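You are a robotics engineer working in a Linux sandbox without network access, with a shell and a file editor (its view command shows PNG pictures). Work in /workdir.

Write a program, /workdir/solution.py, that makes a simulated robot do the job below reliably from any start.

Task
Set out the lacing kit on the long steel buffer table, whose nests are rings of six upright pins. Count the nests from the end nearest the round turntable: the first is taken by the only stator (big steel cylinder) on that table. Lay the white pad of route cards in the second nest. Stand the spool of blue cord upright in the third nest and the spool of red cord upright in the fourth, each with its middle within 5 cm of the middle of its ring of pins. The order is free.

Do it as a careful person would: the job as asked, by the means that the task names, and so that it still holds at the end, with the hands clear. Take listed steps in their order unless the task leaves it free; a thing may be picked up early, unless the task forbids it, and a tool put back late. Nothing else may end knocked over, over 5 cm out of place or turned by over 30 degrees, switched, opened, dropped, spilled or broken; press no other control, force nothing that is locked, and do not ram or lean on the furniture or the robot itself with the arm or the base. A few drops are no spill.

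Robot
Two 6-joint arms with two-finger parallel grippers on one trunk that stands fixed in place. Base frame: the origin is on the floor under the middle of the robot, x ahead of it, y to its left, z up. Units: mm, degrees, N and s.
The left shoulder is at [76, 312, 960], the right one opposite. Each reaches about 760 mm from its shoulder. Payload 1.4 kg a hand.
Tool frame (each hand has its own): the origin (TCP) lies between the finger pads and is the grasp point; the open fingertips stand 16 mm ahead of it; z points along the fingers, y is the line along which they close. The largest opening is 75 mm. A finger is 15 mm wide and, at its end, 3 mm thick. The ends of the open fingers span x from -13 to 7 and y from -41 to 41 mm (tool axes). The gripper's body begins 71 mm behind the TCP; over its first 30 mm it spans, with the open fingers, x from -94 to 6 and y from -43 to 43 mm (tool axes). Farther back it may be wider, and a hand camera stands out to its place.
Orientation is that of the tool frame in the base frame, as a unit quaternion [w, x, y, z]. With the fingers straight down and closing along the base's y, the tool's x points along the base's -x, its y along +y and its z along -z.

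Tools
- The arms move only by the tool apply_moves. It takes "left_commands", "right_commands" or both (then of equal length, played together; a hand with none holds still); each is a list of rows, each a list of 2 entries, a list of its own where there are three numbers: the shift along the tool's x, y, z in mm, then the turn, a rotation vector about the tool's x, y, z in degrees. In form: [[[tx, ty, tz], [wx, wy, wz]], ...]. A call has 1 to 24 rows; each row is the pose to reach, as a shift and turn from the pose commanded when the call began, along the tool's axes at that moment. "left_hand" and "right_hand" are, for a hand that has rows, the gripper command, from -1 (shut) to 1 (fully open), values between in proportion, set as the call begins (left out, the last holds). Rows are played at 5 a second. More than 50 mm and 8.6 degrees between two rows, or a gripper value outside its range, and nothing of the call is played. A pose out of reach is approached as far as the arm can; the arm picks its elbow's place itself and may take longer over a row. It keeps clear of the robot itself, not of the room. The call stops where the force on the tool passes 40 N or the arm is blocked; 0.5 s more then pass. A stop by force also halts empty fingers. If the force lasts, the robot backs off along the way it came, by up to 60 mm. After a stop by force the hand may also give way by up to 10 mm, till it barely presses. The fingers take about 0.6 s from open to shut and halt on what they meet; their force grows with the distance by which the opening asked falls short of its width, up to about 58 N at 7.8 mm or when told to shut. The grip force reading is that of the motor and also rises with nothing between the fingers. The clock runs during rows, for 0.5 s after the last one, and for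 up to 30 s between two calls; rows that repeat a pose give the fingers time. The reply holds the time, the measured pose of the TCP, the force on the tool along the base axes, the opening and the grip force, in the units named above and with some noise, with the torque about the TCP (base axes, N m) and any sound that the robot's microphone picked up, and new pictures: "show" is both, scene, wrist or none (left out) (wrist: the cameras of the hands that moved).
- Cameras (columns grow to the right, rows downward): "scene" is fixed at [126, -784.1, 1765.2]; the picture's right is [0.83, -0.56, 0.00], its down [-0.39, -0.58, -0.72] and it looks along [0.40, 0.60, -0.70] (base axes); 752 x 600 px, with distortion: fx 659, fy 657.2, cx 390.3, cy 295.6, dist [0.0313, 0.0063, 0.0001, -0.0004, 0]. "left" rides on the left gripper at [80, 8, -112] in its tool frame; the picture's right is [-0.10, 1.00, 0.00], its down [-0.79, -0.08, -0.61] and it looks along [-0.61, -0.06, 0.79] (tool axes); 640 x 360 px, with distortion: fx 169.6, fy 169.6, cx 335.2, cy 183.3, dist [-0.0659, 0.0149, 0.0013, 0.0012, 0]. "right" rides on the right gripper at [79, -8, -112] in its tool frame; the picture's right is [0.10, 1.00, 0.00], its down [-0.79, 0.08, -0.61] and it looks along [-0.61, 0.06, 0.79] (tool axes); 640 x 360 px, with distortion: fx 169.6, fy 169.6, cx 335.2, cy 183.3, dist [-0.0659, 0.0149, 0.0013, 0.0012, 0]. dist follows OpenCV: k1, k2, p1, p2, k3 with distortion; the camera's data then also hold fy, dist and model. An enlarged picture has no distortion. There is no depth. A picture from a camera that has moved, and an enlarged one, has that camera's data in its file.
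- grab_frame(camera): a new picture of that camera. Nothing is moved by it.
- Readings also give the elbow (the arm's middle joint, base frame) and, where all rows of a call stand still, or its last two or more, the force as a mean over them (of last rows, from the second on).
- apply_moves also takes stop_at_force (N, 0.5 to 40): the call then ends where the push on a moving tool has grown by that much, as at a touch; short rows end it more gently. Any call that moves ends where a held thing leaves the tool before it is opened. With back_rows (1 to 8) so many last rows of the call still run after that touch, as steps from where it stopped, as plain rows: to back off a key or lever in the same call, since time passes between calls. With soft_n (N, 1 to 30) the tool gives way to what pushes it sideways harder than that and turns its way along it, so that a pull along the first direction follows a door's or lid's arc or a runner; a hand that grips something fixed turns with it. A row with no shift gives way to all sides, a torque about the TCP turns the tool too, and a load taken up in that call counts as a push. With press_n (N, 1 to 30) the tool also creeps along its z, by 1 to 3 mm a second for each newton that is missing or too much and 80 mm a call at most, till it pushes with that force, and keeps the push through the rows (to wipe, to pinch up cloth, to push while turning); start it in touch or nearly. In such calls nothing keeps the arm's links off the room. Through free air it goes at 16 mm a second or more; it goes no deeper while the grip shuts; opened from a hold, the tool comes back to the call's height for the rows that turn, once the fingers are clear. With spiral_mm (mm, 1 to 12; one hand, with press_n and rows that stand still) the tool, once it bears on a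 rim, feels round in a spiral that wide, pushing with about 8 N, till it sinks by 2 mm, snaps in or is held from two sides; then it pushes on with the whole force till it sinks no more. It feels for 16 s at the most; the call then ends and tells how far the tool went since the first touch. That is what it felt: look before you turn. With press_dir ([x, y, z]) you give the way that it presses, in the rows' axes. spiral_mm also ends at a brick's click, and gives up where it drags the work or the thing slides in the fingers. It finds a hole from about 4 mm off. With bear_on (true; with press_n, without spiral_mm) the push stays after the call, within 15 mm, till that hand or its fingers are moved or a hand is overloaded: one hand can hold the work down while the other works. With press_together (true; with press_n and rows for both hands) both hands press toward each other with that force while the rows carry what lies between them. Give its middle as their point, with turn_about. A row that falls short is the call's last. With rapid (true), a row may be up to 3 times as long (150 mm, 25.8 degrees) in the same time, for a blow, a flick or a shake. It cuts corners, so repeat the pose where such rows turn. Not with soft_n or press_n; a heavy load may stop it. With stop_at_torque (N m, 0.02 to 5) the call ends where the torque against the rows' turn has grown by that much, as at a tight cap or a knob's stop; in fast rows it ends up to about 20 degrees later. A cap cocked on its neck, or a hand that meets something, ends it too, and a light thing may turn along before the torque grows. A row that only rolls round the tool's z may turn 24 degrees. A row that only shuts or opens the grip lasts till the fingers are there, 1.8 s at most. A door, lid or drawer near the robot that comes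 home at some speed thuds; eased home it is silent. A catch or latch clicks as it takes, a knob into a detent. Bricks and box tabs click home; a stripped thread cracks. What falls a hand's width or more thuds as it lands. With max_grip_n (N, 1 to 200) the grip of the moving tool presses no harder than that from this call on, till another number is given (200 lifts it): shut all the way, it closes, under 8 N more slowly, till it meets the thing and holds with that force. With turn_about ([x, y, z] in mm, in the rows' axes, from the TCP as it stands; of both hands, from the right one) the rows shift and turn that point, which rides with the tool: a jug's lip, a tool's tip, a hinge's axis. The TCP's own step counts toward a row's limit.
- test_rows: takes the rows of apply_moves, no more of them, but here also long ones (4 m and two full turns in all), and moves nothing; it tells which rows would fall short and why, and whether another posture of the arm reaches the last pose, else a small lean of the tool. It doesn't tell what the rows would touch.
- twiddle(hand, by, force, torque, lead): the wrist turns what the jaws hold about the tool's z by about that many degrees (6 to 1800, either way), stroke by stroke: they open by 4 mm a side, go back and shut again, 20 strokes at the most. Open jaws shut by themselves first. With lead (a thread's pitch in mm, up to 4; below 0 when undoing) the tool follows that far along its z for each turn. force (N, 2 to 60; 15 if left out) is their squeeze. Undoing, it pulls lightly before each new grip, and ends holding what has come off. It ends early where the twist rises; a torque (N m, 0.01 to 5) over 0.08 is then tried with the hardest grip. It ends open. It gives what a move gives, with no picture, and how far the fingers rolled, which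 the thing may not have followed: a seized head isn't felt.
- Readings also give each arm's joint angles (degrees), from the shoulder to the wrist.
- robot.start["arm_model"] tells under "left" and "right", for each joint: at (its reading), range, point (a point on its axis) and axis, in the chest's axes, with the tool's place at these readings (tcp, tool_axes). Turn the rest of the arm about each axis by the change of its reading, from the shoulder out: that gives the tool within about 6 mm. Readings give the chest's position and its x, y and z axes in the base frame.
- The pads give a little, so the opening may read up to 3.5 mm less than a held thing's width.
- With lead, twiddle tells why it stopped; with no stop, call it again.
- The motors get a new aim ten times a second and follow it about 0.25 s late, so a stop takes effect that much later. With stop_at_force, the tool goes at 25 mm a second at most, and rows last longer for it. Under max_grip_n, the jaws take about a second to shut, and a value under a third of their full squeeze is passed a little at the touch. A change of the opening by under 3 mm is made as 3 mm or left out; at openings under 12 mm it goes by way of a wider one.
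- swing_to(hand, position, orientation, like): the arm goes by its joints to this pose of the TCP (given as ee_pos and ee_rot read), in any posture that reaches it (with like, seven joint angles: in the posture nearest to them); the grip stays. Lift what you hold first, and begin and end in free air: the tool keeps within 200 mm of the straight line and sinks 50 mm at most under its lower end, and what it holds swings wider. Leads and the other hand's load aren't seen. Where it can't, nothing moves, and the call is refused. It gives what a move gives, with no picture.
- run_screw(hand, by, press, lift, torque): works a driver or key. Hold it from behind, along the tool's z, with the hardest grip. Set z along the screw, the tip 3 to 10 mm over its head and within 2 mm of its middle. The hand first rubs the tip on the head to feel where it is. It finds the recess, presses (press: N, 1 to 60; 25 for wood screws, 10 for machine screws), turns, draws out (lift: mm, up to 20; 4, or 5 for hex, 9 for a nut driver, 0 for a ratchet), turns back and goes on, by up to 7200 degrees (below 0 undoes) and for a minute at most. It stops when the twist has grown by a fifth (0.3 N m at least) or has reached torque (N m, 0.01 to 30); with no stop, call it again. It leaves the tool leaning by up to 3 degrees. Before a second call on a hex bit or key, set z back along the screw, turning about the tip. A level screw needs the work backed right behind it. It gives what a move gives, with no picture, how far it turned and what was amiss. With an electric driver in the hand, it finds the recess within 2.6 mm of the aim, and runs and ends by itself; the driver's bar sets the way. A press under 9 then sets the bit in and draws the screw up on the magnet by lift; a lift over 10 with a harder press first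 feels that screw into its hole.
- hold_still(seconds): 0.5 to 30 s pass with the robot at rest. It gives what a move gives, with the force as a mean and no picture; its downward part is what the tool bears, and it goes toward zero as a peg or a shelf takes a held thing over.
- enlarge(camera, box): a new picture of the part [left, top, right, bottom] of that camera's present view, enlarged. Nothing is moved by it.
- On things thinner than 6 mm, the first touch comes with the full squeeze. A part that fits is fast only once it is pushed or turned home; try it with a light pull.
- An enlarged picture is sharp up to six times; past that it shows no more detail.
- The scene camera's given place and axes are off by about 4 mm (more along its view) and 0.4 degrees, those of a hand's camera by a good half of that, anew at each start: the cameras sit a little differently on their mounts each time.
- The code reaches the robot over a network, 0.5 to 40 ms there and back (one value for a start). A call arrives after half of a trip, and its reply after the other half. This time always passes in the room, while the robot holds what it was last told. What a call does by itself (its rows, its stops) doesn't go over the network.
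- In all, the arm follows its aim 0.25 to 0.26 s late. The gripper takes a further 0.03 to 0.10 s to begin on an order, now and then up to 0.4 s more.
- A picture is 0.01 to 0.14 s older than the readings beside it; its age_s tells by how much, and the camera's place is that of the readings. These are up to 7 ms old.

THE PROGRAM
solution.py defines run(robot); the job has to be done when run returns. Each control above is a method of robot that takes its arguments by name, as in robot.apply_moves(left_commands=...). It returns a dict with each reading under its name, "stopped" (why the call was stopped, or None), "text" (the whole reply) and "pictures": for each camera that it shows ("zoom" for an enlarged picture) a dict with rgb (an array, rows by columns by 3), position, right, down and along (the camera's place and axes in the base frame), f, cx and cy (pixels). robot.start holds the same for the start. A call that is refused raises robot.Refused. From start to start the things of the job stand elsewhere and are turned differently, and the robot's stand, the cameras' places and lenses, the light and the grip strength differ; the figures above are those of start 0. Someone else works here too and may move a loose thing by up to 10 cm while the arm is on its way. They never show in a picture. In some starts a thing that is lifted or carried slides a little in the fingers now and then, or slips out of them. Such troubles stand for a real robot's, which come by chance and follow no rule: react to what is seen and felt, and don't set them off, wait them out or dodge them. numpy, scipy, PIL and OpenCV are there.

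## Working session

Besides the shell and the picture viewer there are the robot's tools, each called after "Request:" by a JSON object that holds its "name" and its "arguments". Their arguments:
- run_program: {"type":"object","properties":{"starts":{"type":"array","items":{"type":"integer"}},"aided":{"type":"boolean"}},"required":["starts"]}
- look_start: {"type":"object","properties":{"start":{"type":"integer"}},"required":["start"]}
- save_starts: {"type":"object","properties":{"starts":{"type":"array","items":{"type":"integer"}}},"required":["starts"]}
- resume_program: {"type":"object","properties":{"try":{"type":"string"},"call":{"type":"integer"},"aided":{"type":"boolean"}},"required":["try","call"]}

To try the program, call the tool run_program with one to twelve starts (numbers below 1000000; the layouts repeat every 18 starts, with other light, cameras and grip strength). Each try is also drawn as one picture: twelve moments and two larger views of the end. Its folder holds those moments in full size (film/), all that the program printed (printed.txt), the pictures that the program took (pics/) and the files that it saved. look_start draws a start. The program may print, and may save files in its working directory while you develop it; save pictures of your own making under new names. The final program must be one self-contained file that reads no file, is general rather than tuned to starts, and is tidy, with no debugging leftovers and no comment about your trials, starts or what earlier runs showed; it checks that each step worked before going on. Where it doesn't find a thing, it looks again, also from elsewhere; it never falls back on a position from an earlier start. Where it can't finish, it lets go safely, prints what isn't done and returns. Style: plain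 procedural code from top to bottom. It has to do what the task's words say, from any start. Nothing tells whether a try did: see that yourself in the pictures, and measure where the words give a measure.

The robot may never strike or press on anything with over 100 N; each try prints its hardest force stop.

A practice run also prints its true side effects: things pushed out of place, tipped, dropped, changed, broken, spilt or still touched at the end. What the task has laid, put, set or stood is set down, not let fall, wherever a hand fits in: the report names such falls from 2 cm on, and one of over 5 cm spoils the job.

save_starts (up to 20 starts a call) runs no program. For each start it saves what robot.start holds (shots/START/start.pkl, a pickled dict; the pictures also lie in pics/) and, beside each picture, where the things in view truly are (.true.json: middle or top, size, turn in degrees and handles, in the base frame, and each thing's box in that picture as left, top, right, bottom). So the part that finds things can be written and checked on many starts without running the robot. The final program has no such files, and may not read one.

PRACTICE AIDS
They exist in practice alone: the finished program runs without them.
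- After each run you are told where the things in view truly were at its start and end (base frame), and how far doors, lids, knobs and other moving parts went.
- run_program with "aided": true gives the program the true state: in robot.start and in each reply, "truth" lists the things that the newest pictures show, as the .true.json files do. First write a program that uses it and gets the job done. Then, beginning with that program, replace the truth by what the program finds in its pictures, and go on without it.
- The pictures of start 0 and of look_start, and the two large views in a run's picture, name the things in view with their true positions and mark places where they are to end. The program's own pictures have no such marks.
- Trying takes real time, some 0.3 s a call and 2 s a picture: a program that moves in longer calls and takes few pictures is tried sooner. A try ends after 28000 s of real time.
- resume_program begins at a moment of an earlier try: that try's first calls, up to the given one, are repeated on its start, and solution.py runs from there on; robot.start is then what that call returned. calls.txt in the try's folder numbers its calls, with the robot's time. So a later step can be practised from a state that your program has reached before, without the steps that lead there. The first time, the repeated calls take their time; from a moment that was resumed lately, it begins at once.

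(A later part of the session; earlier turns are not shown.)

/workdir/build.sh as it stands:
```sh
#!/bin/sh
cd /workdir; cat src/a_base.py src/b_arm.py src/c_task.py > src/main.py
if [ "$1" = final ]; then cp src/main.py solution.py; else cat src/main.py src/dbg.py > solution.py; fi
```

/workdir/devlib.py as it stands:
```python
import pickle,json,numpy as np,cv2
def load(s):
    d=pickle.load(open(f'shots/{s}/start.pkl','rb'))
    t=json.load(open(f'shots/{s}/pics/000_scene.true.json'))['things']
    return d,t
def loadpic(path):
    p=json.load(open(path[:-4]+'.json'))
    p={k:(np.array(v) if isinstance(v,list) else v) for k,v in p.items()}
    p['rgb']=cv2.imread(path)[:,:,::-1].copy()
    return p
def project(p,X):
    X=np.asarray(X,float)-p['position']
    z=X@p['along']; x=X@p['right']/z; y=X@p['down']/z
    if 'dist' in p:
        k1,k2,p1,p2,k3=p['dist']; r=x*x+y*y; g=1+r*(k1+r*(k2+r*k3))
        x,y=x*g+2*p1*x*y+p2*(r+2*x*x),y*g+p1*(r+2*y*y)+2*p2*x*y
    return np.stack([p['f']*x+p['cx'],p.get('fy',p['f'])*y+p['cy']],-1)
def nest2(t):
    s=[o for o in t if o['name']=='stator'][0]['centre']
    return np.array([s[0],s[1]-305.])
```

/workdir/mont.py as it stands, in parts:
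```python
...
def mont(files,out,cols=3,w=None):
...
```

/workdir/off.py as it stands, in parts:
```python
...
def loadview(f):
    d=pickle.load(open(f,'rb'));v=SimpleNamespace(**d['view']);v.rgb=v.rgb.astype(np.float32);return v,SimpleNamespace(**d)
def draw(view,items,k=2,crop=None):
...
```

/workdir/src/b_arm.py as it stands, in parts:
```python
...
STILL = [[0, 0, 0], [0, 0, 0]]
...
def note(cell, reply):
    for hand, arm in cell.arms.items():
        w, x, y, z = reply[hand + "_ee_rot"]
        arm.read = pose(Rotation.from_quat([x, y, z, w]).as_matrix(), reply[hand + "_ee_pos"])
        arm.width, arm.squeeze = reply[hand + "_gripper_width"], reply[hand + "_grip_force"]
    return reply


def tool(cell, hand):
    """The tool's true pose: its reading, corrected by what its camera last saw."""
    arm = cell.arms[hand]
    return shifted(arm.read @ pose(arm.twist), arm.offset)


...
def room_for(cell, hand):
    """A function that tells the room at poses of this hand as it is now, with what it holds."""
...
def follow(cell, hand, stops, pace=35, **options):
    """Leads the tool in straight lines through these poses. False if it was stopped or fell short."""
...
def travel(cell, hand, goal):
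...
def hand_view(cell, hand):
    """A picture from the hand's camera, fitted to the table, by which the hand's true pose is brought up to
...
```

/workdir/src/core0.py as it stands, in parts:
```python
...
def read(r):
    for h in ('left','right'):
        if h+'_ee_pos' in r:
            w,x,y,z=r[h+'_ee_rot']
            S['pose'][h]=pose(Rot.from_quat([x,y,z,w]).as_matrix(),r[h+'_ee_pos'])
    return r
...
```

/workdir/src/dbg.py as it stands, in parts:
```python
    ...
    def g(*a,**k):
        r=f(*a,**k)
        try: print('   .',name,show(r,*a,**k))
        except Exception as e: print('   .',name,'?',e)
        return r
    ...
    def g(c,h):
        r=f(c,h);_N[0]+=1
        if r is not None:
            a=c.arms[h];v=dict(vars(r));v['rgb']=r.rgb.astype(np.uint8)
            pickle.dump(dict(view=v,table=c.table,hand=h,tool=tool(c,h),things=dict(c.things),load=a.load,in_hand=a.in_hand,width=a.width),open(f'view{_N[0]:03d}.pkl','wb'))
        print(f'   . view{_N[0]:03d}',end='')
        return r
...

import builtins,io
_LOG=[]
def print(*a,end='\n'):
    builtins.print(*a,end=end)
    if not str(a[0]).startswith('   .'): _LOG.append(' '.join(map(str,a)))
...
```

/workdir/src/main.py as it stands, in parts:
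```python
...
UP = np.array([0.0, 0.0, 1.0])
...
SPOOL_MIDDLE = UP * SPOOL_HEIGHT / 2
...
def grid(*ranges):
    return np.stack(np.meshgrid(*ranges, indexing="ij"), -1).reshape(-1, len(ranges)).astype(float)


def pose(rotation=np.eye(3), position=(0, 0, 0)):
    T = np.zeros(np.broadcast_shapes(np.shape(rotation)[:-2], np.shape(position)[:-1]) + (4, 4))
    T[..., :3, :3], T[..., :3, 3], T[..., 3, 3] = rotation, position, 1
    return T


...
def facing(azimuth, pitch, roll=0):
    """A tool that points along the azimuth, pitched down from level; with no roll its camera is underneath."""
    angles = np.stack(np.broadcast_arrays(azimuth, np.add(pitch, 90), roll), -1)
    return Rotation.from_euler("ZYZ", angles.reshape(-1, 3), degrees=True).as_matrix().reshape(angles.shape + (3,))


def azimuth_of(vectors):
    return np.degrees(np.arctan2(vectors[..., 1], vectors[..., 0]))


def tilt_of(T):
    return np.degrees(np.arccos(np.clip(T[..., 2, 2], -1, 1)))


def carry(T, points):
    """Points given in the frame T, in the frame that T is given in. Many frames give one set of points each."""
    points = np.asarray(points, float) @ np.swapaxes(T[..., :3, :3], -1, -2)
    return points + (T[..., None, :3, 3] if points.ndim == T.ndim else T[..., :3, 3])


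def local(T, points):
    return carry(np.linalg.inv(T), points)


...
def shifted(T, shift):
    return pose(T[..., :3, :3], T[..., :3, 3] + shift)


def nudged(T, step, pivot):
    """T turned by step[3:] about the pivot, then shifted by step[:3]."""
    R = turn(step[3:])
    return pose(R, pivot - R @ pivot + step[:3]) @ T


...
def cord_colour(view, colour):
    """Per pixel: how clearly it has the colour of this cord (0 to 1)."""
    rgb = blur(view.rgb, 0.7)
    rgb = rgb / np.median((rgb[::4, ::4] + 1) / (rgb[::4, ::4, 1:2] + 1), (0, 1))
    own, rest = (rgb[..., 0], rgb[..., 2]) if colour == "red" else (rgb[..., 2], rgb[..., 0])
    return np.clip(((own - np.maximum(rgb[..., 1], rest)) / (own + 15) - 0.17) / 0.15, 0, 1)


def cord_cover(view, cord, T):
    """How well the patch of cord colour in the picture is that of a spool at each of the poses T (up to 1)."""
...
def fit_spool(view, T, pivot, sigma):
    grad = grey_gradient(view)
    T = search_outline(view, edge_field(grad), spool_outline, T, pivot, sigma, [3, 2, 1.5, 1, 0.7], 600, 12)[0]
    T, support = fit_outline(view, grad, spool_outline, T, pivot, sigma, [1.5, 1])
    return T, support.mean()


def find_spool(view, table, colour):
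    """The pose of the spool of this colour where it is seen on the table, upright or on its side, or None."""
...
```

```bash
cd /workdir; cat off.py mkres.py t11.py t16.py mont.py t15.py; ls runs/020_start2 runs/020_start2/film
```

```text
exec(open('src/main.py').read())
import devlib as D,time,sys,glob,pickle
from mont import mont
np.set_printoptions(suppress=True,precision=1,linewidth=200)
_d,_t=D.load(0);MOUNT={}
for h in SIDE:
    w,x,y,z=_d[h+'_ee_rot'];MOUNT[h]=np.linalg.inv(pose(Rotation.from_quat([x,y,z,w]).as_matrix(),_d[h+'_ee_pos']))@camera_pose(_d['pictures'][h])
def truth(s):
    _,t=D.load(s%18);c=D.nest2(t)
    sp=sorted([np.array(o['centre'])-39*UP for o in t if 'spool' in o['name'] and o['centre'][1]>-600],key=lambda c:c[1])
    return pose(position=[c[0],c[1]+305,1000]),dict(red=sp[0],blue=sp[1])
def regview(f,table):
    h='left' if 'left' in f else 'right';p=D.loadpic(f);v=as_view(p,camera_pose(p));T=v.pose@np.linalg.inv(MOUNT[h])
    t=fit_table(v,grey_gradient(v)*~hidden_by(v,T,gripper_balls(h,75)[3:])[...,None],table,carry(T,WRIST/2),[12,12,10,3,3,3])
    return None if t is None else as_view(p,table@np.linalg.inv(t)@v.pose)
def loadview(f):
    d=pickle.load(open(f,'rb'));v=SimpleNamespace(**d['view']);v.rgb=v.rgb.astype(np.float32);return v,SimpleNamespace(**d)
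def draw(view,items,k=2,crop=None):
    im=cv2.resize(view.rgb[...,::-1].astype(np.uint8),None,fx=k,fy=k,interpolation=cv2.INTER_CUBIC)
    for T,outline,c in items:
        px=project(view,carry(T,outline(local(T,view.eye))[0]))
        for q in px: cv2.circle(im,tuple(((q+.5)*k-.5).round().astype(int)),1,c,-1)
    if crop is not None:
        q=(project(view,np.array([crop[0]]))[0]+.5)*k
        im=cv2.getRectSubPix(im,(crop[1]*k,crop[2]*k),(float(q[0]),float(q[1])))
    return im
import sys,base64,glob
f=glob.glob(f'runs/{sys.argv[1]}/state{int(sys.argv[2]):03d}_*.pkl')[0];print(f)
s=open('src/main.py').read()+open('src/dbg.py').read()+f'''
import base64
def run(robot):
    d,args=pickle.loads(base64.b64decode({base64.b64encode(open(f,'rb').read())!r}))
    cell=SimpleNamespace(**d);cell.robot=_R(robot);_CALLS[0]={int(sys.argv[2])}
    dev(cell,*args)
'''+open(sys.argv[3]).read()
open('solution.py','w').write(s)
exec(open('src/main.py').read())
import devlib as D,time,sys
np.set_printoptions(suppress=True,precision=1,linewidth=200)
def _g(G,S): 
    L=np.linalg.inv(S)@G;return f"p{np.degrees(np.arcsin(-L[2,2])):.0f} d{16-local(G,carry(S,76*UP))[2]:.0f} tp{np.degrees(np.arcsin(-G[2,2])):.0f} az{azimuth_of(G[:3,2]):.0f}"
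def _plan(r): return None if r is None else f"{r.hand[0]} m{r.merit:.1f} {_g(r.grip,r.spool)} -> {r.foot[:2].round()} {_g(r.stance,pose(position=r.foot))}"
def fake(s):
    d,t=D.load(s);c=D.nest2(t)
    cell=SimpleNamespace(table=pose(position=[c[0],c[1]+305,1000]),arms={},things={},seen=dict.fromkeys(NEST_OF,True))
    for hand in SIDE: cell.arms[hand]=SimpleNamespace(hand=hand,twist=np.eye(3),offset=np.zeros(3),load=None,parked=True)
    note(cell,d)
    sp=sorted([np.array(o['centre']) for o in t if 'spool' in o['name'] and o['centre'][1]>-600],key=lambda c:c[1])
    cell.things={'red':pose(position=sp[0]-39*UP),'blue':pose(position=sp[1]-39*UP),'pad':pose(turn(90*UP),[o for o in t if 'pad' in o['name']][0]['centre'])}
    return cell
if __name__=='__main__':
  for s in map(int,sys.argv[1:]):
    cell=fake(s);txt=''
    for col in ('red','blue'):
        for k in range(3):
            if in_place(cell,col):break
            t0=time.time();p=plan_spool(cell,col)
            if p is None: txt+=f' {col} NONE';break
            txt+=f"\n   {col} {_plan(p)} {time.time()-t0:.1f}s"
            cell.things[col]=pose(position=p.foot)
    print(s,txt)
exec(open('off.py').read())
from t11 import _plan,_g
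d,a=pickle.load(open(glob.glob('runs/013_start14/state017*')[0],'rb'));cell=SimpleNamespace(**d)
S=cell.things['red'];print(local(cell.table,carry(S,SPOOL_MIDDLE))-nest(3))
sp=np.array([S,other_end(S)])
for hand in SIDE:
    m,g=best_grips(cell,hand,'red',sp)
    for e in (0,1):
        for h in np.where(np.isfinite(m[e]))[0]: print(hand,e,HOLDS[h],m[e,h].round(1),_g(g[e,h],sp[e]),arm_posture(hand,g[e,h])[0])
# what limits
hand='right';room_at=room_around(cell,hand,'red',75)
for e in (0,1):
  for p in (-30,-15,0,15,30,45):
    az=np.arange(0,360,5);G=sp[e]@pose(facing(az,p),76*UP)@pose(position=[0.35*13,0,-3]);r=room_at(G);i=r.argmax()
    print(e,p,r.max().round(1),_g(G[i],sp[e]),arm_posture(hand,G[i])[0],G[i][2,1].round(2))
import sys,cv2,numpy as np
def mont(files,out,cols=3,w=None):
    ims=[cv2.imread(f) if isinstance(f,str) else f for f in files]
    if w: ims=[cv2.resize(i,(w,int(i.shape[0]*w/i.shape[1])),interpolation=cv2.INTER_AREA if w<i.shape[1] else cv2.INTER_CUBIC) for i in ims]
    H=max(i.shape[0] for i in ims);W=max(i.shape[1] for i in ims)
    rows=(len(ims)+cols-1)//cols
    M=np.zeros((rows*H,cols*W,3),np.uint8)
    for k,i in enumerate(ims):
        i=i.copy()
        if isinstance(files[k],str): cv2.putText(i,files[k].split('/')[-1][:-4],(5,18),0,0.55,(0,255,255),1)
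        M[k//cols*H:k//cols*H+i.shape[0],k%cols*W:k%cols*W+i.shape[1]]=i
    cv2.imwrite(out,M)
if __name__=='__main__':
    mont(sys.argv[4:],sys.argv[1],int(sys.argv[2]),int(sys.argv[3]) or None)
exec(open('off.py').read())
import t11
v,d=loadview('runs/012_start2/view024.pkl')
def park(c,h): return True
def travel(c,h,T): 
    global G;G=T;return False
for s in (0,9,13,15,16):
  cell=t11.fake(s);P=cell.things['pad']
  for h in SIDE: cell.arms[h].mount=MOUNT[h]
  for h,place in (('left',P[:3,3]),('left',carry(cell.table,205*UP)),('left',carry(cell.table,nest(2)+30*UP)),('right',carry(cell.table,nest(2)+30*UP)),('right',carry(cell.table,nest(3)+30*UP))):
    t0=time.time();lookout(cell,h,place);T=G
    v.pose=T@MOUNT[h];v.eye=v.pose[:3,3];m=hidden_by(v,T,gripper_balls(h,75)[3:]).astype(np.float32)
    px=project(v,carry(P,pad_outline(local(P,v.eye))[0]));tx=project(v,carry(cell.table,table_outline(local(cell.table,v.eye))[0]))
    e=v.eye-place
    print(s,h,place,T[:3,3],arm_posture(h,T)[0].round(),'room %.0f'%room_for(cell,h)(T),'pad vis %.2f'%(in_frame(v,px)*(sample(m,px)<.5)).mean(),'table',(in_frame(v,tx)*(sample(m,tx)<.5)).sum(),'elev %.0f'%np.degrees(np.arctan2(e[2],size(e[:2]))),'%.1fs'%(time.time()-t0))
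runs/020_start2:
calls.txt
film
film.png
pics
printed.txt
solution.py
state003_move_spool.pkl
state005_move_spool.pkl
state016_stand_spool.pkl
state025_move_spool.pkl
state028_move_spool.pkl
state039_stand_spool.pkl
state047_move_spool.pkl
state056_move_spool.pkl
view001.pkl
view002.pkl
view003.pkl
view004.pkl
view005.pkl
view006.pkl
view007.pkl
view008.pkl
view009.pkl
view010.pkl
view011.pkl
view012.pkl
view013.pkl
view014.pkl
view015.pkl
view016.pkl

runs/020_start2/film:
00_0s.png
01_2s.png
02_9s.png
03_21s.png
04_34s.png
05_51s.png
06_57s.png
07_71s.png
08_83s.png
09_96s.png
10_108s.png
11_141s.png
```

```bash
cd /workdir; export OMP_NUM_THREADS=1; cat > t17.py <<'E'
exec(open('off.py').read())
ims=[]
for f in ('runs/020_start2/view016.pkl','runs/020_start17/view011.pkl'):
    v,d=loadview(f)
    T=find_spool(v,d.table,'blue');print(T[:3,3],tilt_of(T),d.things['blue'][:3,3])
    T0=d.things['blue'];cord=cord_colour(v,'blue')
    T1,s=fit_spool(v,T0,T0[:3,3],[5,5,.01,.01,.01,.01]);print(T1[:3,3],s,cord_cover(v,cord,np.array([T1,T])),fit_spool(v,T,carry(T,SPOOL_MIDDLE),[.1,.1,.01,.01,.01,.01])[1])
    places = d.table @ pose(position=grid(np.arange(-135, 136, 3), np.arange(-1300, 0, 3), [0]))
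    cover = cord_cover(v, cord, places);print(cover.max(),np.median(places[cover > cover.max() - 0.03, :3, 3], 0))
    ims.append(draw(v,[(T,spool_outline,(0,0,255)),(T1,spool_outline,(0,255,0))]))
    ims.append(cv2.resize(cv2.cvtColor((cord*255).astype(np.uint8),cv2.COLOR_GRAY2BGR),None,fx=2,fy=2))
mont(ims,'pics/a.png',2,900)
E
python t17.py
```

```text
[ 582.5   96.5 1035. ] 89.99762991424527 [ 504.8   73.9 1000. ]
[ 503.3   74.3 1000. ] 0.45116894202945956 [0.8 0.8] 0.5024208500241706
0.9359841 [ 508.5   76.4 1000. ]
[ 632.    47.7 1035. ] 89.99515973613364 [ 571.4  -12.  1000. ]
[ 567.8  -13.2 1000. ] 0.40155778534060543 [0.7 0.7] 0.44728190409630264
0.8231106 [ 574.   -13.3 1000. ]
```

View /workdir/pics/a.png

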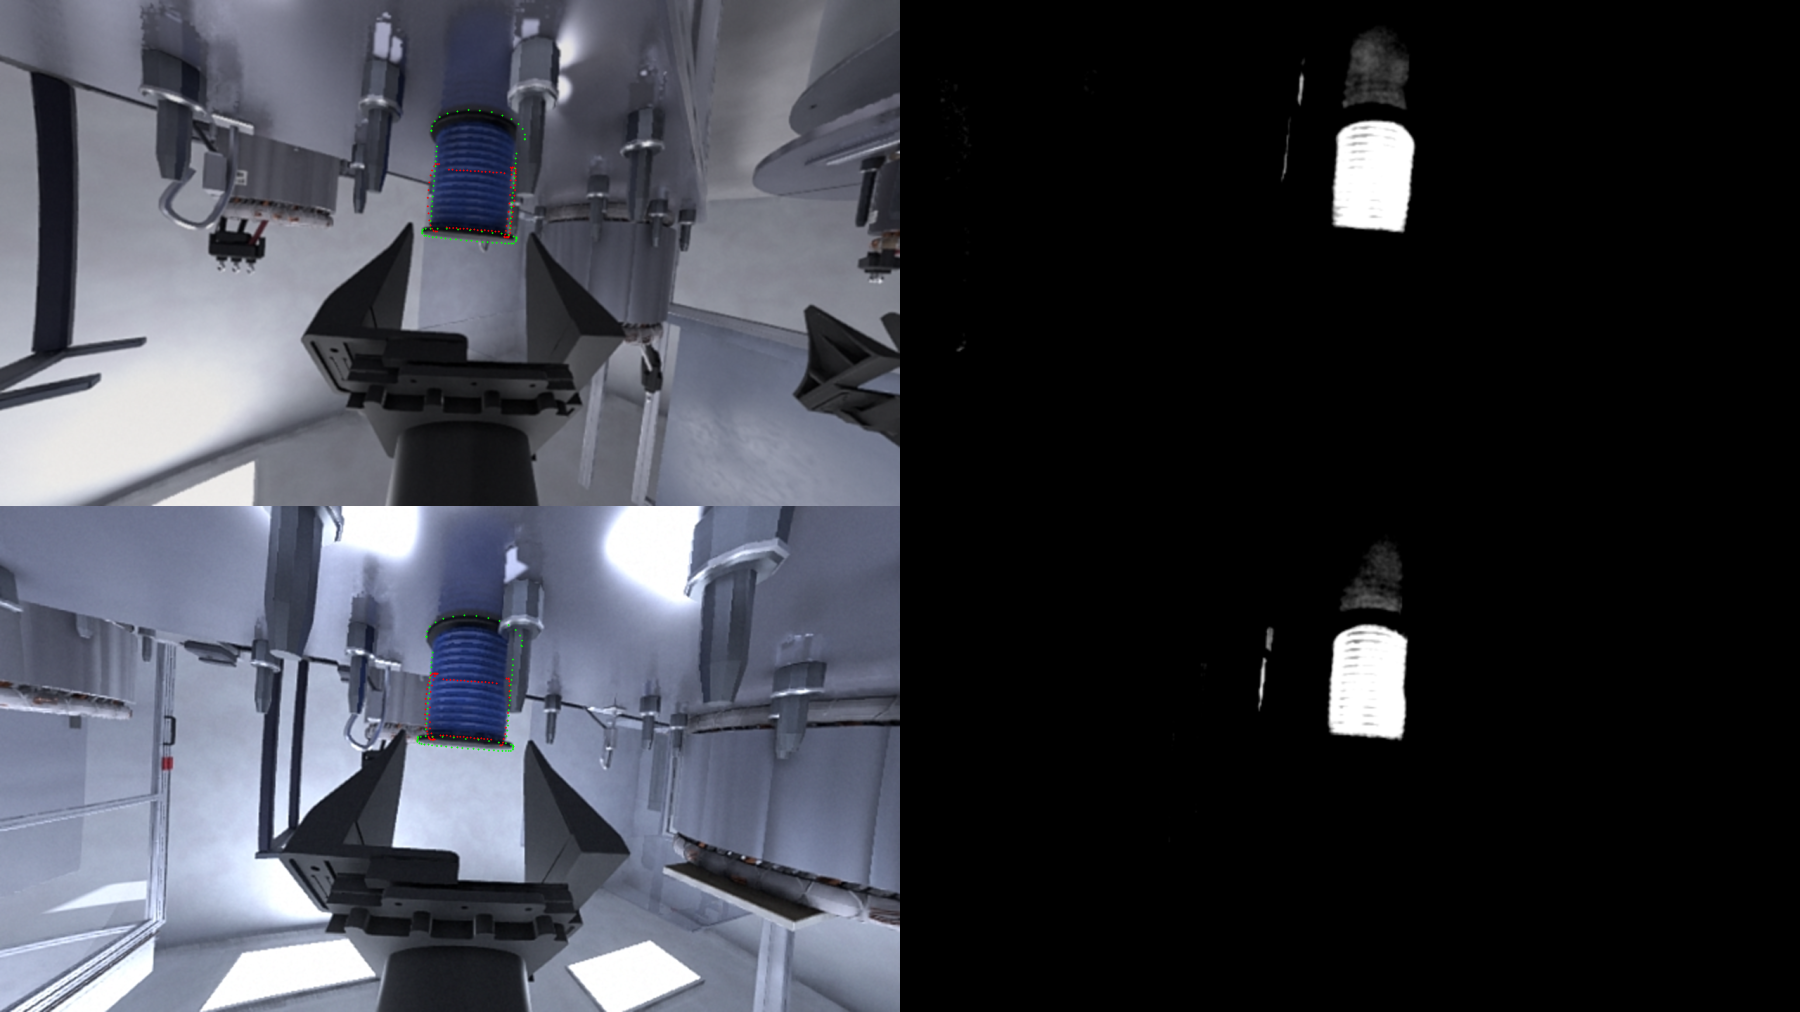

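```bash
cd /workdir; ls runs/020_start5/pics | tail -22 | tr '\n' ' '; f=$(ls runs/020_start5/pics/*left.png | tail -1); python mont.py pics/a.png 1 1280 $f; cat devlib.py; for s in 11 14; do echo "=== $s"; grep -v '^ *$' runs/020_start$s/printed.txt | cut -c1-200 | head -42; done
```

```text
082_scene.json 082_scene.png 084_left.json 084_left.png 085_scene.json 085_scene.png 086_scene.json 086_scene.png 087_scene.json 087_scene.png 088_scene.json 088_scene.png 089_scene.json 089_scene.png 090_scene.json 090_scene.png 092_left.json 092_left.png 093_scene.json 093_scene.png 094_scene.json 094_scene.png import pickle,json,numpy as np,cv2
def load(s):
    d=pickle.load(open(f'shots/{s}/start.pkl','rb'))
    t=json.load(open(f'shots/{s}/pics/000_scene.true.json'))['things']
    return d,t
def loadpic(path):
    p=json.load(open(path[:-4]+'.json'))
    p={k:(np.array(v) if isinstance(v,list) else v) for k,v in p.items()}
    p['rgb']=cv2.imread(path)[:,:,::-1].copy()
    return p
def project(p,X):
    X=np.asarray(X,float)-p['position']
    z=X@p['along']; x=X@p['right']/z; y=X@p['down']/z
    if 'dist' in p:
        k1,k2,p1,p2,k3=p['dist']; r=x*x+y*y; g=1+r*(k1+r*(k2+r*k3))
        x,y=x*g+2*p1*x*y+p2*(r+2*x*x),y*g+p1*(r+2*y*y)+2*p2*x*y
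    return np.stack([p['f']*x+p['cx'],p.get('fy',p['f'])*y+p['cy']],-1)
def nest2(t):
    s=[o for o in t if o['name']=='stator'][0]['centre']
    return np.array([s[0],s[1]-305.])
=== 11
   . find red [ 503.6 -245.8 1000. ] tilt 0 yaw 0 rel [ 20.2 -50.   -0. ]
   . find blue [ 544.1  108.9 1000. ] tilt 0 yaw 0 rel [60.4 -0.3  0. ]
   . find pad [ 482.7  349.9 1209.7] tilt 0 yaw 90 rel [ -1.1 -64.4 209.7]
   . move_spool at call 3
   . plan_spool right merit 23.4 take p 50 d 28 toolpitch 50 az -7 -> [ 483.3 -500.8] p 50 d 28 toolpitch 50 az -25
   . plan_route ends 1 70 least 7
   . view001   . hand_view right True tool [ 424.9 -254.2 1139.6] off [ 0.9 -1.4 -5.8] tw [ 0.5  0.4 -0.8] w 74.9
   . find red [ 502.9 -248.9 1000. ] tilt 0 yaw -0 rel [ 19.5 -53.1   0. ]
   . move_spool at call 5
   . plan_spool right merit 23.4 take p 50 d 28 toolpitch 50 az -7 -> [ 483.3 -500.8] p 50 d 28 toolpitch 50 az -25
The right hand takes the red spool from [ 503. -249.] to [ 483. -501.]
   . plan_route ends 64 52 least 52
   . view002   . hand_view right True tool [ 442.7 -241.7 1142.9] off [ 0.8 -1.8 -5.1] tw [ 0.5  0.3 -1. ] w 74.9
   . find red [ 503.3 -248.7 1000. ] tilt 0 yaw -0 rel [ 19.8 -52.9   0. ]
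   . view003   . hand_view right True tool [ 457.7 -239.9 1084.7] off [ 0.5 -0.1 -5.9] tw [ 0.5  0.2 -1.2] w 74.9
   . find red [ 503.5 -248.5 1000. ] tilt 0 yaw -0 rel [ 20.1 -52.8   0. ]
   . view004   . hand_view right True tool [ 480.6 -245.6 1074.6] off [ 0.4  0.3 -5.4] tw [ 0.3  0.1 -1.2] w 74.9
   . find red [ 503.5 -248.3 1000. ] tilt 0 yaw 0 rel [ 20.  -52.5  -0. ]
   . take_hold True w 68.2 f 35.2 at [ 502.  -248.3 1061.5] inhand [37.8  0.8 48.3]
The right arm stopped: stopped in row 7 (right hand): the held thing left the tool; the commanded pose is now the measured one
The red has slipped out of the right hand
   . find red [ 483.  -213.4 1035. ] tilt 90 yaw 120 rel [ -0.5 -17.6  35. ]
   . move_spool at call 17
   . plan_spool right merit -4.5 take p 35 d 13 toolpitch 44 az -23 -> [ 483.3 -500.8] p 35 d 13 toolpitch 35 az -25
The right hand takes the red spool from [ 483. -213.] to [ 483. -501.]
   . plan_route ends 55 27 least 27
   . view005   . hand_view right True tool [ 402.2 -138.4 1140.5] off [ 3.7 -1.1 -3.2] tw [-0.1  0.9 -1.6] w 74.9
   . find red [ 480.3 -215.7 1035. ] tilt 90 yaw 118 rel [ -3.1 -19.9  35. ]
   . view006   . hand_view right True tool [ 408.1 -138.2 1077.2] off [ 3.5 -1.1 -3.5] tw [ 0.   0.4 -1.9] w 74.9
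   . find red [ 480.7 -216.8 1035. ] tilt 90 yaw 118 rel [ -2.8 -21.1  35. ]
   . view007   . hand_view right True tool [ 427.7 -148.9 1057.7] off [ 3.6 -1.9 -3. ] tw [-0.1  0.4 -1.7] w 74.9
   . find red [ 481.  -216.5 1035. ] tilt 90 yaw 118 rel [ -2.5 -20.7  35. ]
   . take_hold True w 69.0 f 36.4 at [ 443.4 -152.9 1040.7] inhand [56.7  0.5 47.9]
The red has slipped out of the right hand
   . find red [ 494.2 -166.1 1035. ] tilt 90 yaw 106 rel [10.7 29.7 35. ]
   . move_spool at call 32
   . plan_spool None
There is no way to move the red spool
   . move_spool at call 32
   . plan_spool None
There is no way to move the red spool
   . move_spool at call 32
=== 14
   . find red [ 524.8 -198.9 1000. ] tilt 0 yaw -0 rel [-6.3 -0.7 -0. ]
   . find blue [ 629.4   83.3 1000. ] tilt 0 yaw 0 rel [ 97.4 -23.2   0. ]
   . find pad [ 532.9  345.1 1209.6] tilt 0 yaw 90 rel [ -0.  -66.6 209.6]
   . move_spool at call 3
   . plan_spool right merit 23.9 take p 50 d 28 toolpitch 50 az 12 -> [ 530.  -503.2] p 50 d 28 toolpitch 50 az -23
   . plan_route ends 6 70 least 10
   . view001   . hand_view right True tool [ 447. -220. 1136.] off [ -2.8  -5.7 -12.5] tw [ 3.6  3.8 -1.3] w 74.9
   . find red [ 524.2 -197.3 1000. ] tilt 0 yaw 0 rel [-6.9  0.9  0. ]
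   . move_spool at call 5
   . plan_spool right merit 23.9 take p 50 d 28 toolpitch 50 az 12 -> [ 530.  -503.2] p 50 d 28 toolpitch 50 az -23
The right hand takes the red spool from [ 524. -197.] to [ 530. -503.]
   . plan_route ends 60 57 least 57
   . view002   . hand_view right True tool [ 463.5 -208.5 1141.3] off [ -3.   -3.7 -12.8] tw [ 3.5  3.6 -1.2] w 74.9
   . find red [ 524.8 -197.3 1000. ] tilt 0 yaw -0 rel [-6.3  0.9 -0. ]
   . view003   . hand_view right True tool [ 478.7 -206.9 1094.6] off [ -2.2  -3.2 -11.9] tw [ 3.5  3.7 -1.2] w 74.9
   . find red [ 493.6 -234.3 1000. ] tilt 0 yaw 0 rel [-37.3 -36.2   0. ]
The red spool isn't where it was
   . move_spool at call 13
   . plan_spool right merit 23.4 take p 50 d 28 toolpitch 50 az 23 -> [ 530.  -503.2] p 50 d 28 toolpitch 50 az -23
The right hand takes the red spool from [ 494. -234.] to [ 530. -503.]
   . plan_route ends 40 57 least 40
   . view004   . hand_view right True tool [ 440.8 -257.3 1134.1] off [ -3.2  -2.1 -13.2] tw [ 2.4  4.4 -0.1] w 74.9
   . find red [ 494.  -234.7 1000. ] tilt 0 yaw 0 rel [-37.  -36.6   0. ]
   . view005   . hand_view right True tool [ 450.8 -254.3 1083.8] off [ -2.2  -3.8 -13.6] tw [2.5 4.5 0. ] w 74.9
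   . find red [ 494.3 -234.8 1000. ] tilt 0 yaw 0 rel [-36.7 -36.7   0. ]
   . view006   . hand_view right True tool [ 472.3 -243.2 1073.3] off [ -2.   -3.5 -13.5] tw [ 2.5  4.6 -0.2] w 74.9
   . find red [ 494.8 -234.3 1000. ] tilt 0 yaw 0 rel [-36.2 -36.2   0. ]
   . take_hold True w 67.7 f 25.6 at [ 494.3 -233.7 1061.6] inhand [38.8 -0.8 47.3]
   . stand_spool at call 25
   . plan_route ends 36 71 least 31
The right arm stopped: stopped in row 12 (right hand): the held thing left the tool; the commanded pose is now the measured one
The red has slipped out of the right hand
   . find red [ 439.  -290.1 1035. ] tilt 90 yaw -60 rel [-91.8 -92.2  35. ]
   . move_spool at call 28
   . plan_spool right merit -1.5 take p 25 d 13 toolpitch 57 az -22 -> [ 530.  -503.2] p 25 d 13 toolpitch 25 az -30
The right hand takes the red spool from [ 477. -358.] to [ 530. -503.]
   . plan_route ends 103 8 least 8
   . view007   . hand_view right True tool [ 401.8 -279.9 1147.6] off [-1.9 -4.5 -7.3] tw [-2.7  3.5 -2.4] w 74.9
   . find red [ 478.5 -357.5 1035. ] tilt 90 yaw 119 rel [-52.  145.6  35. ]
   . view008   . hand_view right True tool [ 413.7 -277.4 1084.6] off [-0.9 -3.2 -4.7] tw [-3.6  2.5 -2.7] w 74.9
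   . find red [ 476.9 -357.9 1035. ] tilt 90 yaw 119 rel [-53.6 145.1  35. ]
   . view009   . hand_view right True tool [ 426.5 -285.2 1059.1] off [-0.7 -2.3 -5.2] tw [-3.7  2.4 -2.7] w 74.9
```

View /workdir/pics/a.png

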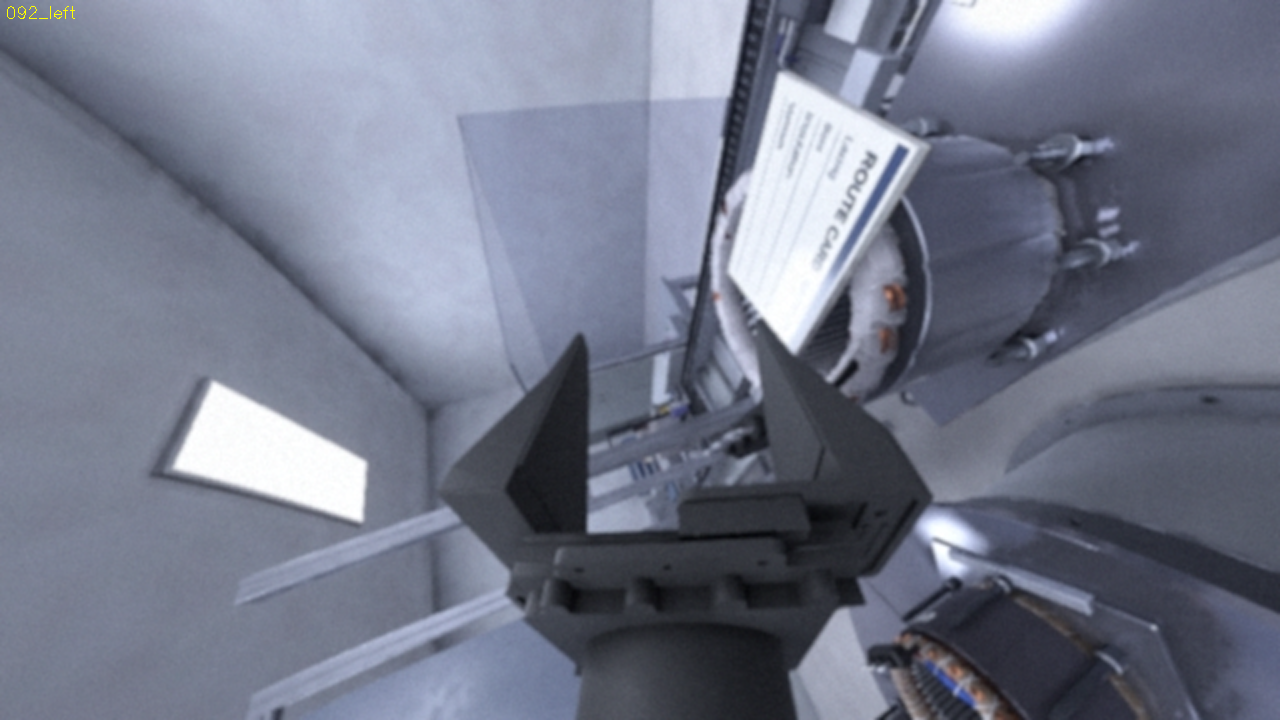

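```bash
cd /workdir; grep -v '^ *$' runs/020_start14/printed.txt | cut -c1-200 | sed -n 43,75p; sed -n 25,36p runs/020_start11/calls.txt | cut -c1-260; export OMP_NUM_THREADS=1; cat > t17.py <<'E'
exec(open('off.py').read())
ims=[]
for f in ('runs/020_start11/view007.pkl','runs/020_start14/view009.pkl','runs/020_start14/view010.pkl','runs/020_start14/view011.pkl'):
    v,d=loadview(f)
    T=find_spool(v,d.table,'red')
    ims.append(draw(v,[(T,spool_outline,(0,255,0))] if T is not None else []))
mont(ims,'pics/a.png',2,900)
E
python t17.py
```

```text
   . find red [ 478.  -357.7 1035. ] tilt 90 yaw 120 rel [-52.5 145.4  35. ]
   . take_hold True w 69.4 f 30.6 at [ 439.5 -295.1 1041. ] inhand [63.7 -0.5 37. ]
The right arm stopped: stopped in row 7 (right hand): the held thing left the tool; the commanded pose is now the measured one
The red has slipped out of the right hand
   . find red [ 451.3 -275.3 1035. ] tilt 90 yaw -72 rel [-79.5 -77.3  35. ]
   . move_spool at call 42
   . plan_spool right merit -3.4 take p 20 d 13 toolpitch 59 az -24 -> [ 506.  -503.1] p 20 d 13 toolpitch 20 az -17
The right hand takes the red spool from [ 475. -350.] to [ 506. -503.]
   . plan_route ends 19 31 least 20
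   . view010   . hand_view right True tool [ 416.2 -260.2 1141.4] off [-0.4 -5.6 -3.4] tw [-2.5  3.5 -2.7] w 74.9
   . find red None rel None
The red spool isn't where it was
   . find red [ 451.5 -275.5 1035. ] tilt 90 yaw -72 rel [-79.3 -77.6  35. ]
   . move_spool at call 46
   . plan_spool right merit -3.4 take p 20 d 13 toolpitch 59 az -24 -> [ 506.  -503.1] p 20 d 13 toolpitch 20 az -17
The right hand takes the red spool from [ 475. -350.] to [ 506. -503.]
   . plan_route ends 33 26 least 26
   . view011   . hand_view right True tool [ 417.5 -256.1 1140. ] off [ 0.1 -5.8 -3.2] tw [-2.6  3.7 -2.8] w 74.9
   . find red None rel None
The red spool isn't where it was
   . find red [ 451.8 -277.  1035. ] tilt 90 yaw -72 rel [-79.  -79.1  35. ]
   . move_spool at call 50
   . plan_spool right merit -3.4 take p 20 d 13 toolpitch 59 az -24 -> [ 506.  -503.1] p 20 d 13 toolpitch 20 az -17
The right hand takes the red spool from [ 476. -351.] to [ 506. -503.]
   . plan_route ends 28 27 least 27
   . view012   . hand_view right True tool [ 416.7 -253.8 1140.6] off [-0.6 -3.5 -2.6] tw [-2.6  3.9 -2.9] w 74.9
   . find red None rel None
The red spool isn't where it was
   . find red [ 451.6 -275.5 1035. ] tilt 90 yaw -73 rel [-79.2 -77.6  35. ]
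   . move_spool at call 54
   . plan_spool right merit -3.4 take p 20 d 13 toolpitch 59 az -25 -> [ 506.  -503.1] p 20 d 13 toolpitch 20 az -17
The right hand takes the red spool from [ 475. -350.] to [ 506. -503.]
   . plan_route ends 26 27 least 26
25 44.2 s apply_moves
26 44.9 s apply_moves
27 45.7 s apply_moves
28 47.7 s apply_moves
29 49.1 s apply_moves
30 51.0 s apply_moves
31 52.0 s apply_moves
32 52.0 s grab_frame
33 87.3 s apply_moves
```

View /workdir/pics/a.png

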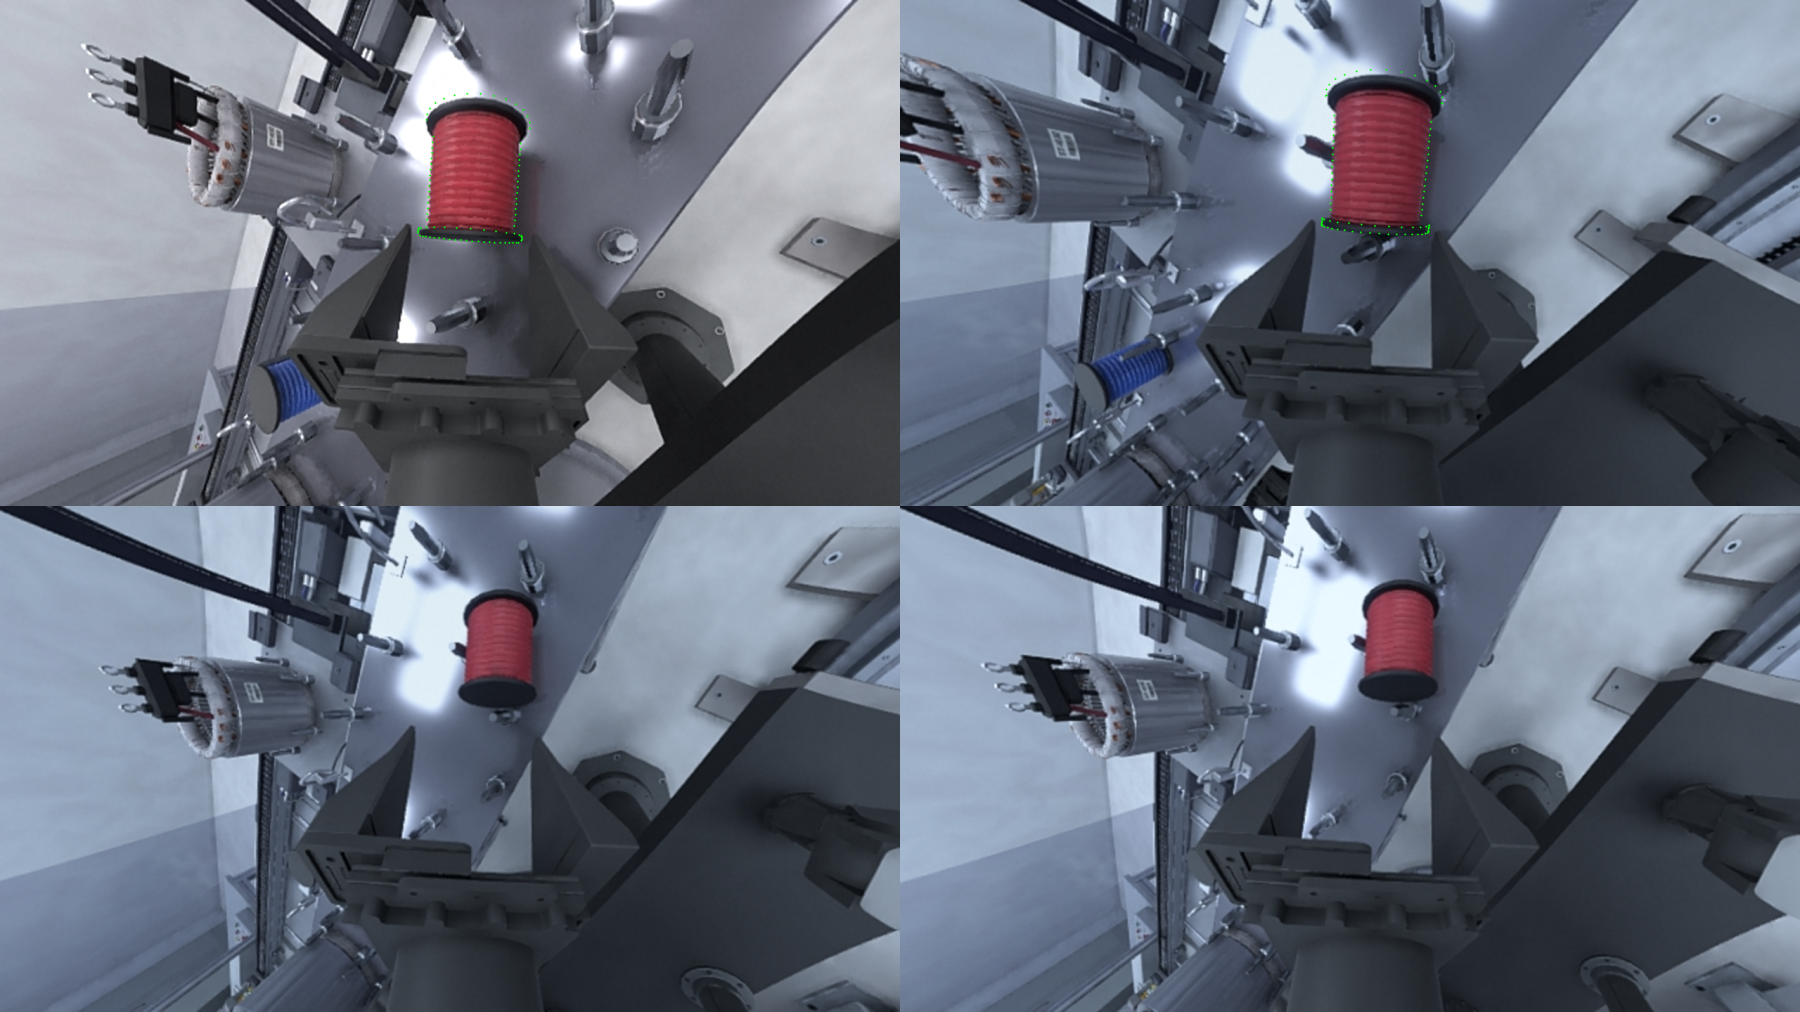

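```bash
cd /workdir; python - <<'E'
s=open('src/dbg.py').read()
s=s[:s.index('import builtins,io')]+'''import builtins,time
def print(*a,end='\\n'):
    with open('log.txt','a') as f: builtins.print(*a,end=end,file=f)
    if not str(a[0]).startswith('   .'): builtins.print(*a,end=end)
'''
open('src/dbg.py','w').write(s)
E
./build.sh
cat > src/e5.py <<'E'
def dev(cell,colour,plan):
    h=plan.hand;arm=cell.arms[h]
    def look(tag):
        v=hand_view(cell,h)
        if v is None: print(tag,'no view');return
        T0=tool(cell,h)@arm.in_hand;best=None
        for a in range(-60,61,15):
            T=nudged(T0,np.r_[0,0,0,a*tool(cell,h)[:3,1]],carry(T0,76*UP))
            T,s=fit_spool(v,T,carry(T,76*UP),[4,4,4,8,8,8])
            if best is None or s>best[1]: best=(T,s)
        T,s=best
        print(tag,f'w {arm.width} f {arm.squeeze} tilt {tilt_of(T):.0f} sup {s:.2f} flange',local(tool(cell,h),carry(T,76*UP)))
    T=tool(cell,h)
    G=pose(facing(azimuth_of(T[:3,2]),0),T[:3,3]+[0,0,40])
    follow(cell,h,[shifted(T,40*UP),G],20);look('tilted')
    for n in (15,10,7,5,4,3,2,1):
        note(cell,cell.robot.apply_moves(**{h+'_commands':[STILL]*5,h+'_hand':2*64/75-1},max_grip_n=n))
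        look(f'max {n}')
        if arm.width<65: break
E
python mkres.py 020_start2 16 src/e5.py
```

```text
runs/020_start2/state016_stand_spool.pkl
```

Request:
{"name": "resume_program", "arguments": {"try": "020_start2", "call": 16}}

```text
start 2: the program ran to its end; ended at 54 s after 18 calls; force stops 0; side effects: spool is still touched; picture: runs/021_start2/film.png
truly, at the start (base frame, mm): lacing cord spool middle [534.0, -169.0, 1039.0], turned 105.0 degrees; buffer table fourth nest top [532.0, -500.0, 1000.0], turned 90.0 degrees; lacing cord spool middle [568.0, 101.0, 1039.0], turned -127.0 degrees; buffer table third nest top [532.0, -195.0, 1000.0], turned 90.0 degrees; pad of route cards middle [530.0, 350.0, 1210.0], turned 90.0 degrees; buffer table second nest top [532.0, 110.0, 1000.0], turned 90.0 degrees; stator middle [532.0, 415.0, 1152.0], turned 78.0 degrees; lacing cord spool middle [532.0, -709.0, 1039.0], turned 90.0 degrees
truly, at the end (base frame, mm): lacing cord spool middle [536.0, -169.0, 1139.0], turned 105.0 degrees; buffer table fourth nest top [532.0, -500.0, 1000.0], turned 90.0 degrees; lacing cord spool middle [568.0, 101.0, 1039.0], turned -127.0 degrees; buffer table third nest top [532.0, -195.0, 1000.0], turned 90.0 degrees; pad of route cards middle [530.0, 350.0, 1210.0], turned 90.0 degrees; buffer table second nest top [532.0, 110.0, 1000.0], turned 90.0 degrees; stator middle [532.0, 415.0, 1152.0], turned 78.0 degrees
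The right arm stopped: it fell short
tilted w 67.3 f 31.1 tilt 6 sup 0.58 flange [-10.2   0.9  -6.7]
max 15 w 67.7 f 16.8 tilt 2 sup 0.51 flange [-10.3   1.2  -2.4]
max 10 w 67.7 f 10.7 tilt 6 sup 0.55 flange [-10.4   1.   -6.1]
max 7 w 67.7 f 10.9 tilt 5 sup 0.54 flange [-10.4   1.   -6.5]
max 5 w 67.9 f 6.0 tilt 6 sup 0.56 flange [-10.3   0.8  -6.6]
max 4 w 67.9 f 5.8 tilt 6 sup 0.59 flange [-10.3   1.   -6.3]
max 3 w 67.9 f 5.5 tilt 6 sup 0.55 flange [-10.2   0.8  -6.8]
max 2 w 67.9 f 5.9 tilt 7 sup 0.51 flange [-9.9  0.8 -8. ]
max 1 w 67.9 f 5.0 tilt 6 sup 0.49 flange [-9.9  0.7 -7.7]
```

```bash
cd /workdir; python - <<'E'
s=open('src/e5.py').read()
s=s.replace("""    G=pose(facing(azimuth_of(T[:3,2]),0),T[:3,3]+[0,0,40])
    follow(cell,h,[shifted(T,40*UP),G],20);look('tilted')""","""    g=grid([10,20,30],[0],np.arange(480,660,20),[-200],np.arange(1130,1260,20))
    P=pose(facing(g[:,0],g[:,1]),g[:,2:]);r=room_for(cell,h)(P);G=P[r.argmax()];print(g[r.argmax()],r.max())
    travel(cell,h,G);look('tilted')""")
open('src/e5.py','w').write(s)
E
python mkres.py 020_start2 16 src/e5.py
```

```text
runs/020_start2/state016_stand_spool.pkl
```

Request:
{"name": "resume_program", "arguments": {"try": "020_start2", "call": 16}}

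```text
start 2: the program ran to its end; ended at 53 s after 18 calls; force stops 0; side effects: spool is still touched; picture: runs/022_start2/film.png
truly, at the start (base frame, mm): lacing cord spool middle [534.0, -169.0, 1039.0], turned 105.0 degrees; buffer table fourth nest top [532.0, -500.0, 1000.0], turned 90.0 degrees; lacing cord spool middle [568.0, 101.0, 1039.0], turned -127.0 degrees; buffer table third nest top [532.0, -195.0, 1000.0], turned 90.0 degrees; pad of route cards middle [530.0, 350.0, 1210.0], turned 90.0 degrees; buffer table second nest top [532.0, 110.0, 1000.0], turned 90.0 degrees; stator middle [532.0, 415.0, 1152.0], turned 78.0 degrees; lacing cord spool middle [532.0, -709.0, 1039.0], turned 90.0 degrees
truly, at the end (base frame, mm): lacing cord spool middle [493.0, -202.0, 1208.0], turned 136.0 degrees; buffer table fourth nest top [532.0, -500.0, 1000.0], turned 90.0 degrees; lacing cord spool middle [568.0, 101.0, 1039.0], turned -127.0 degrees; buffer table third nest top [532.0, -195.0, 1000.0], turned 90.0 degrees; pad of route cards middle [530.0, 350.0, 1210.0], turned 90.0 degrees; buffer table second nest top [532.0, 110.0, 1000.0], turned 90.0 degrees; stator middle [532.0, 415.0, 1152.0], turned 78.0 degrees
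[  20.    0.  480. -200. 1250.] 98.92635345458984
The right camera can't make out the table
tilted no view
The right camera can't make out the table
max 15 no view
The right camera can't make out the table
max 10 no view
The right camera can't make out the table
max 7 no view
The right camera can't make out the table
max 5 no view
The right camera can't make out the table
max 4 no view
The right camera can't make out the table
max 3 no view
The right camera can't make out the table
max 2 no view
The right camera can't make out the table
max 1 no view
```

```bash
cd /workdir; python mont.py pics/a.png 3 600 $(ls runs/022_start2/pics/*right.png | tail -9)
```

```text
(no output)
```

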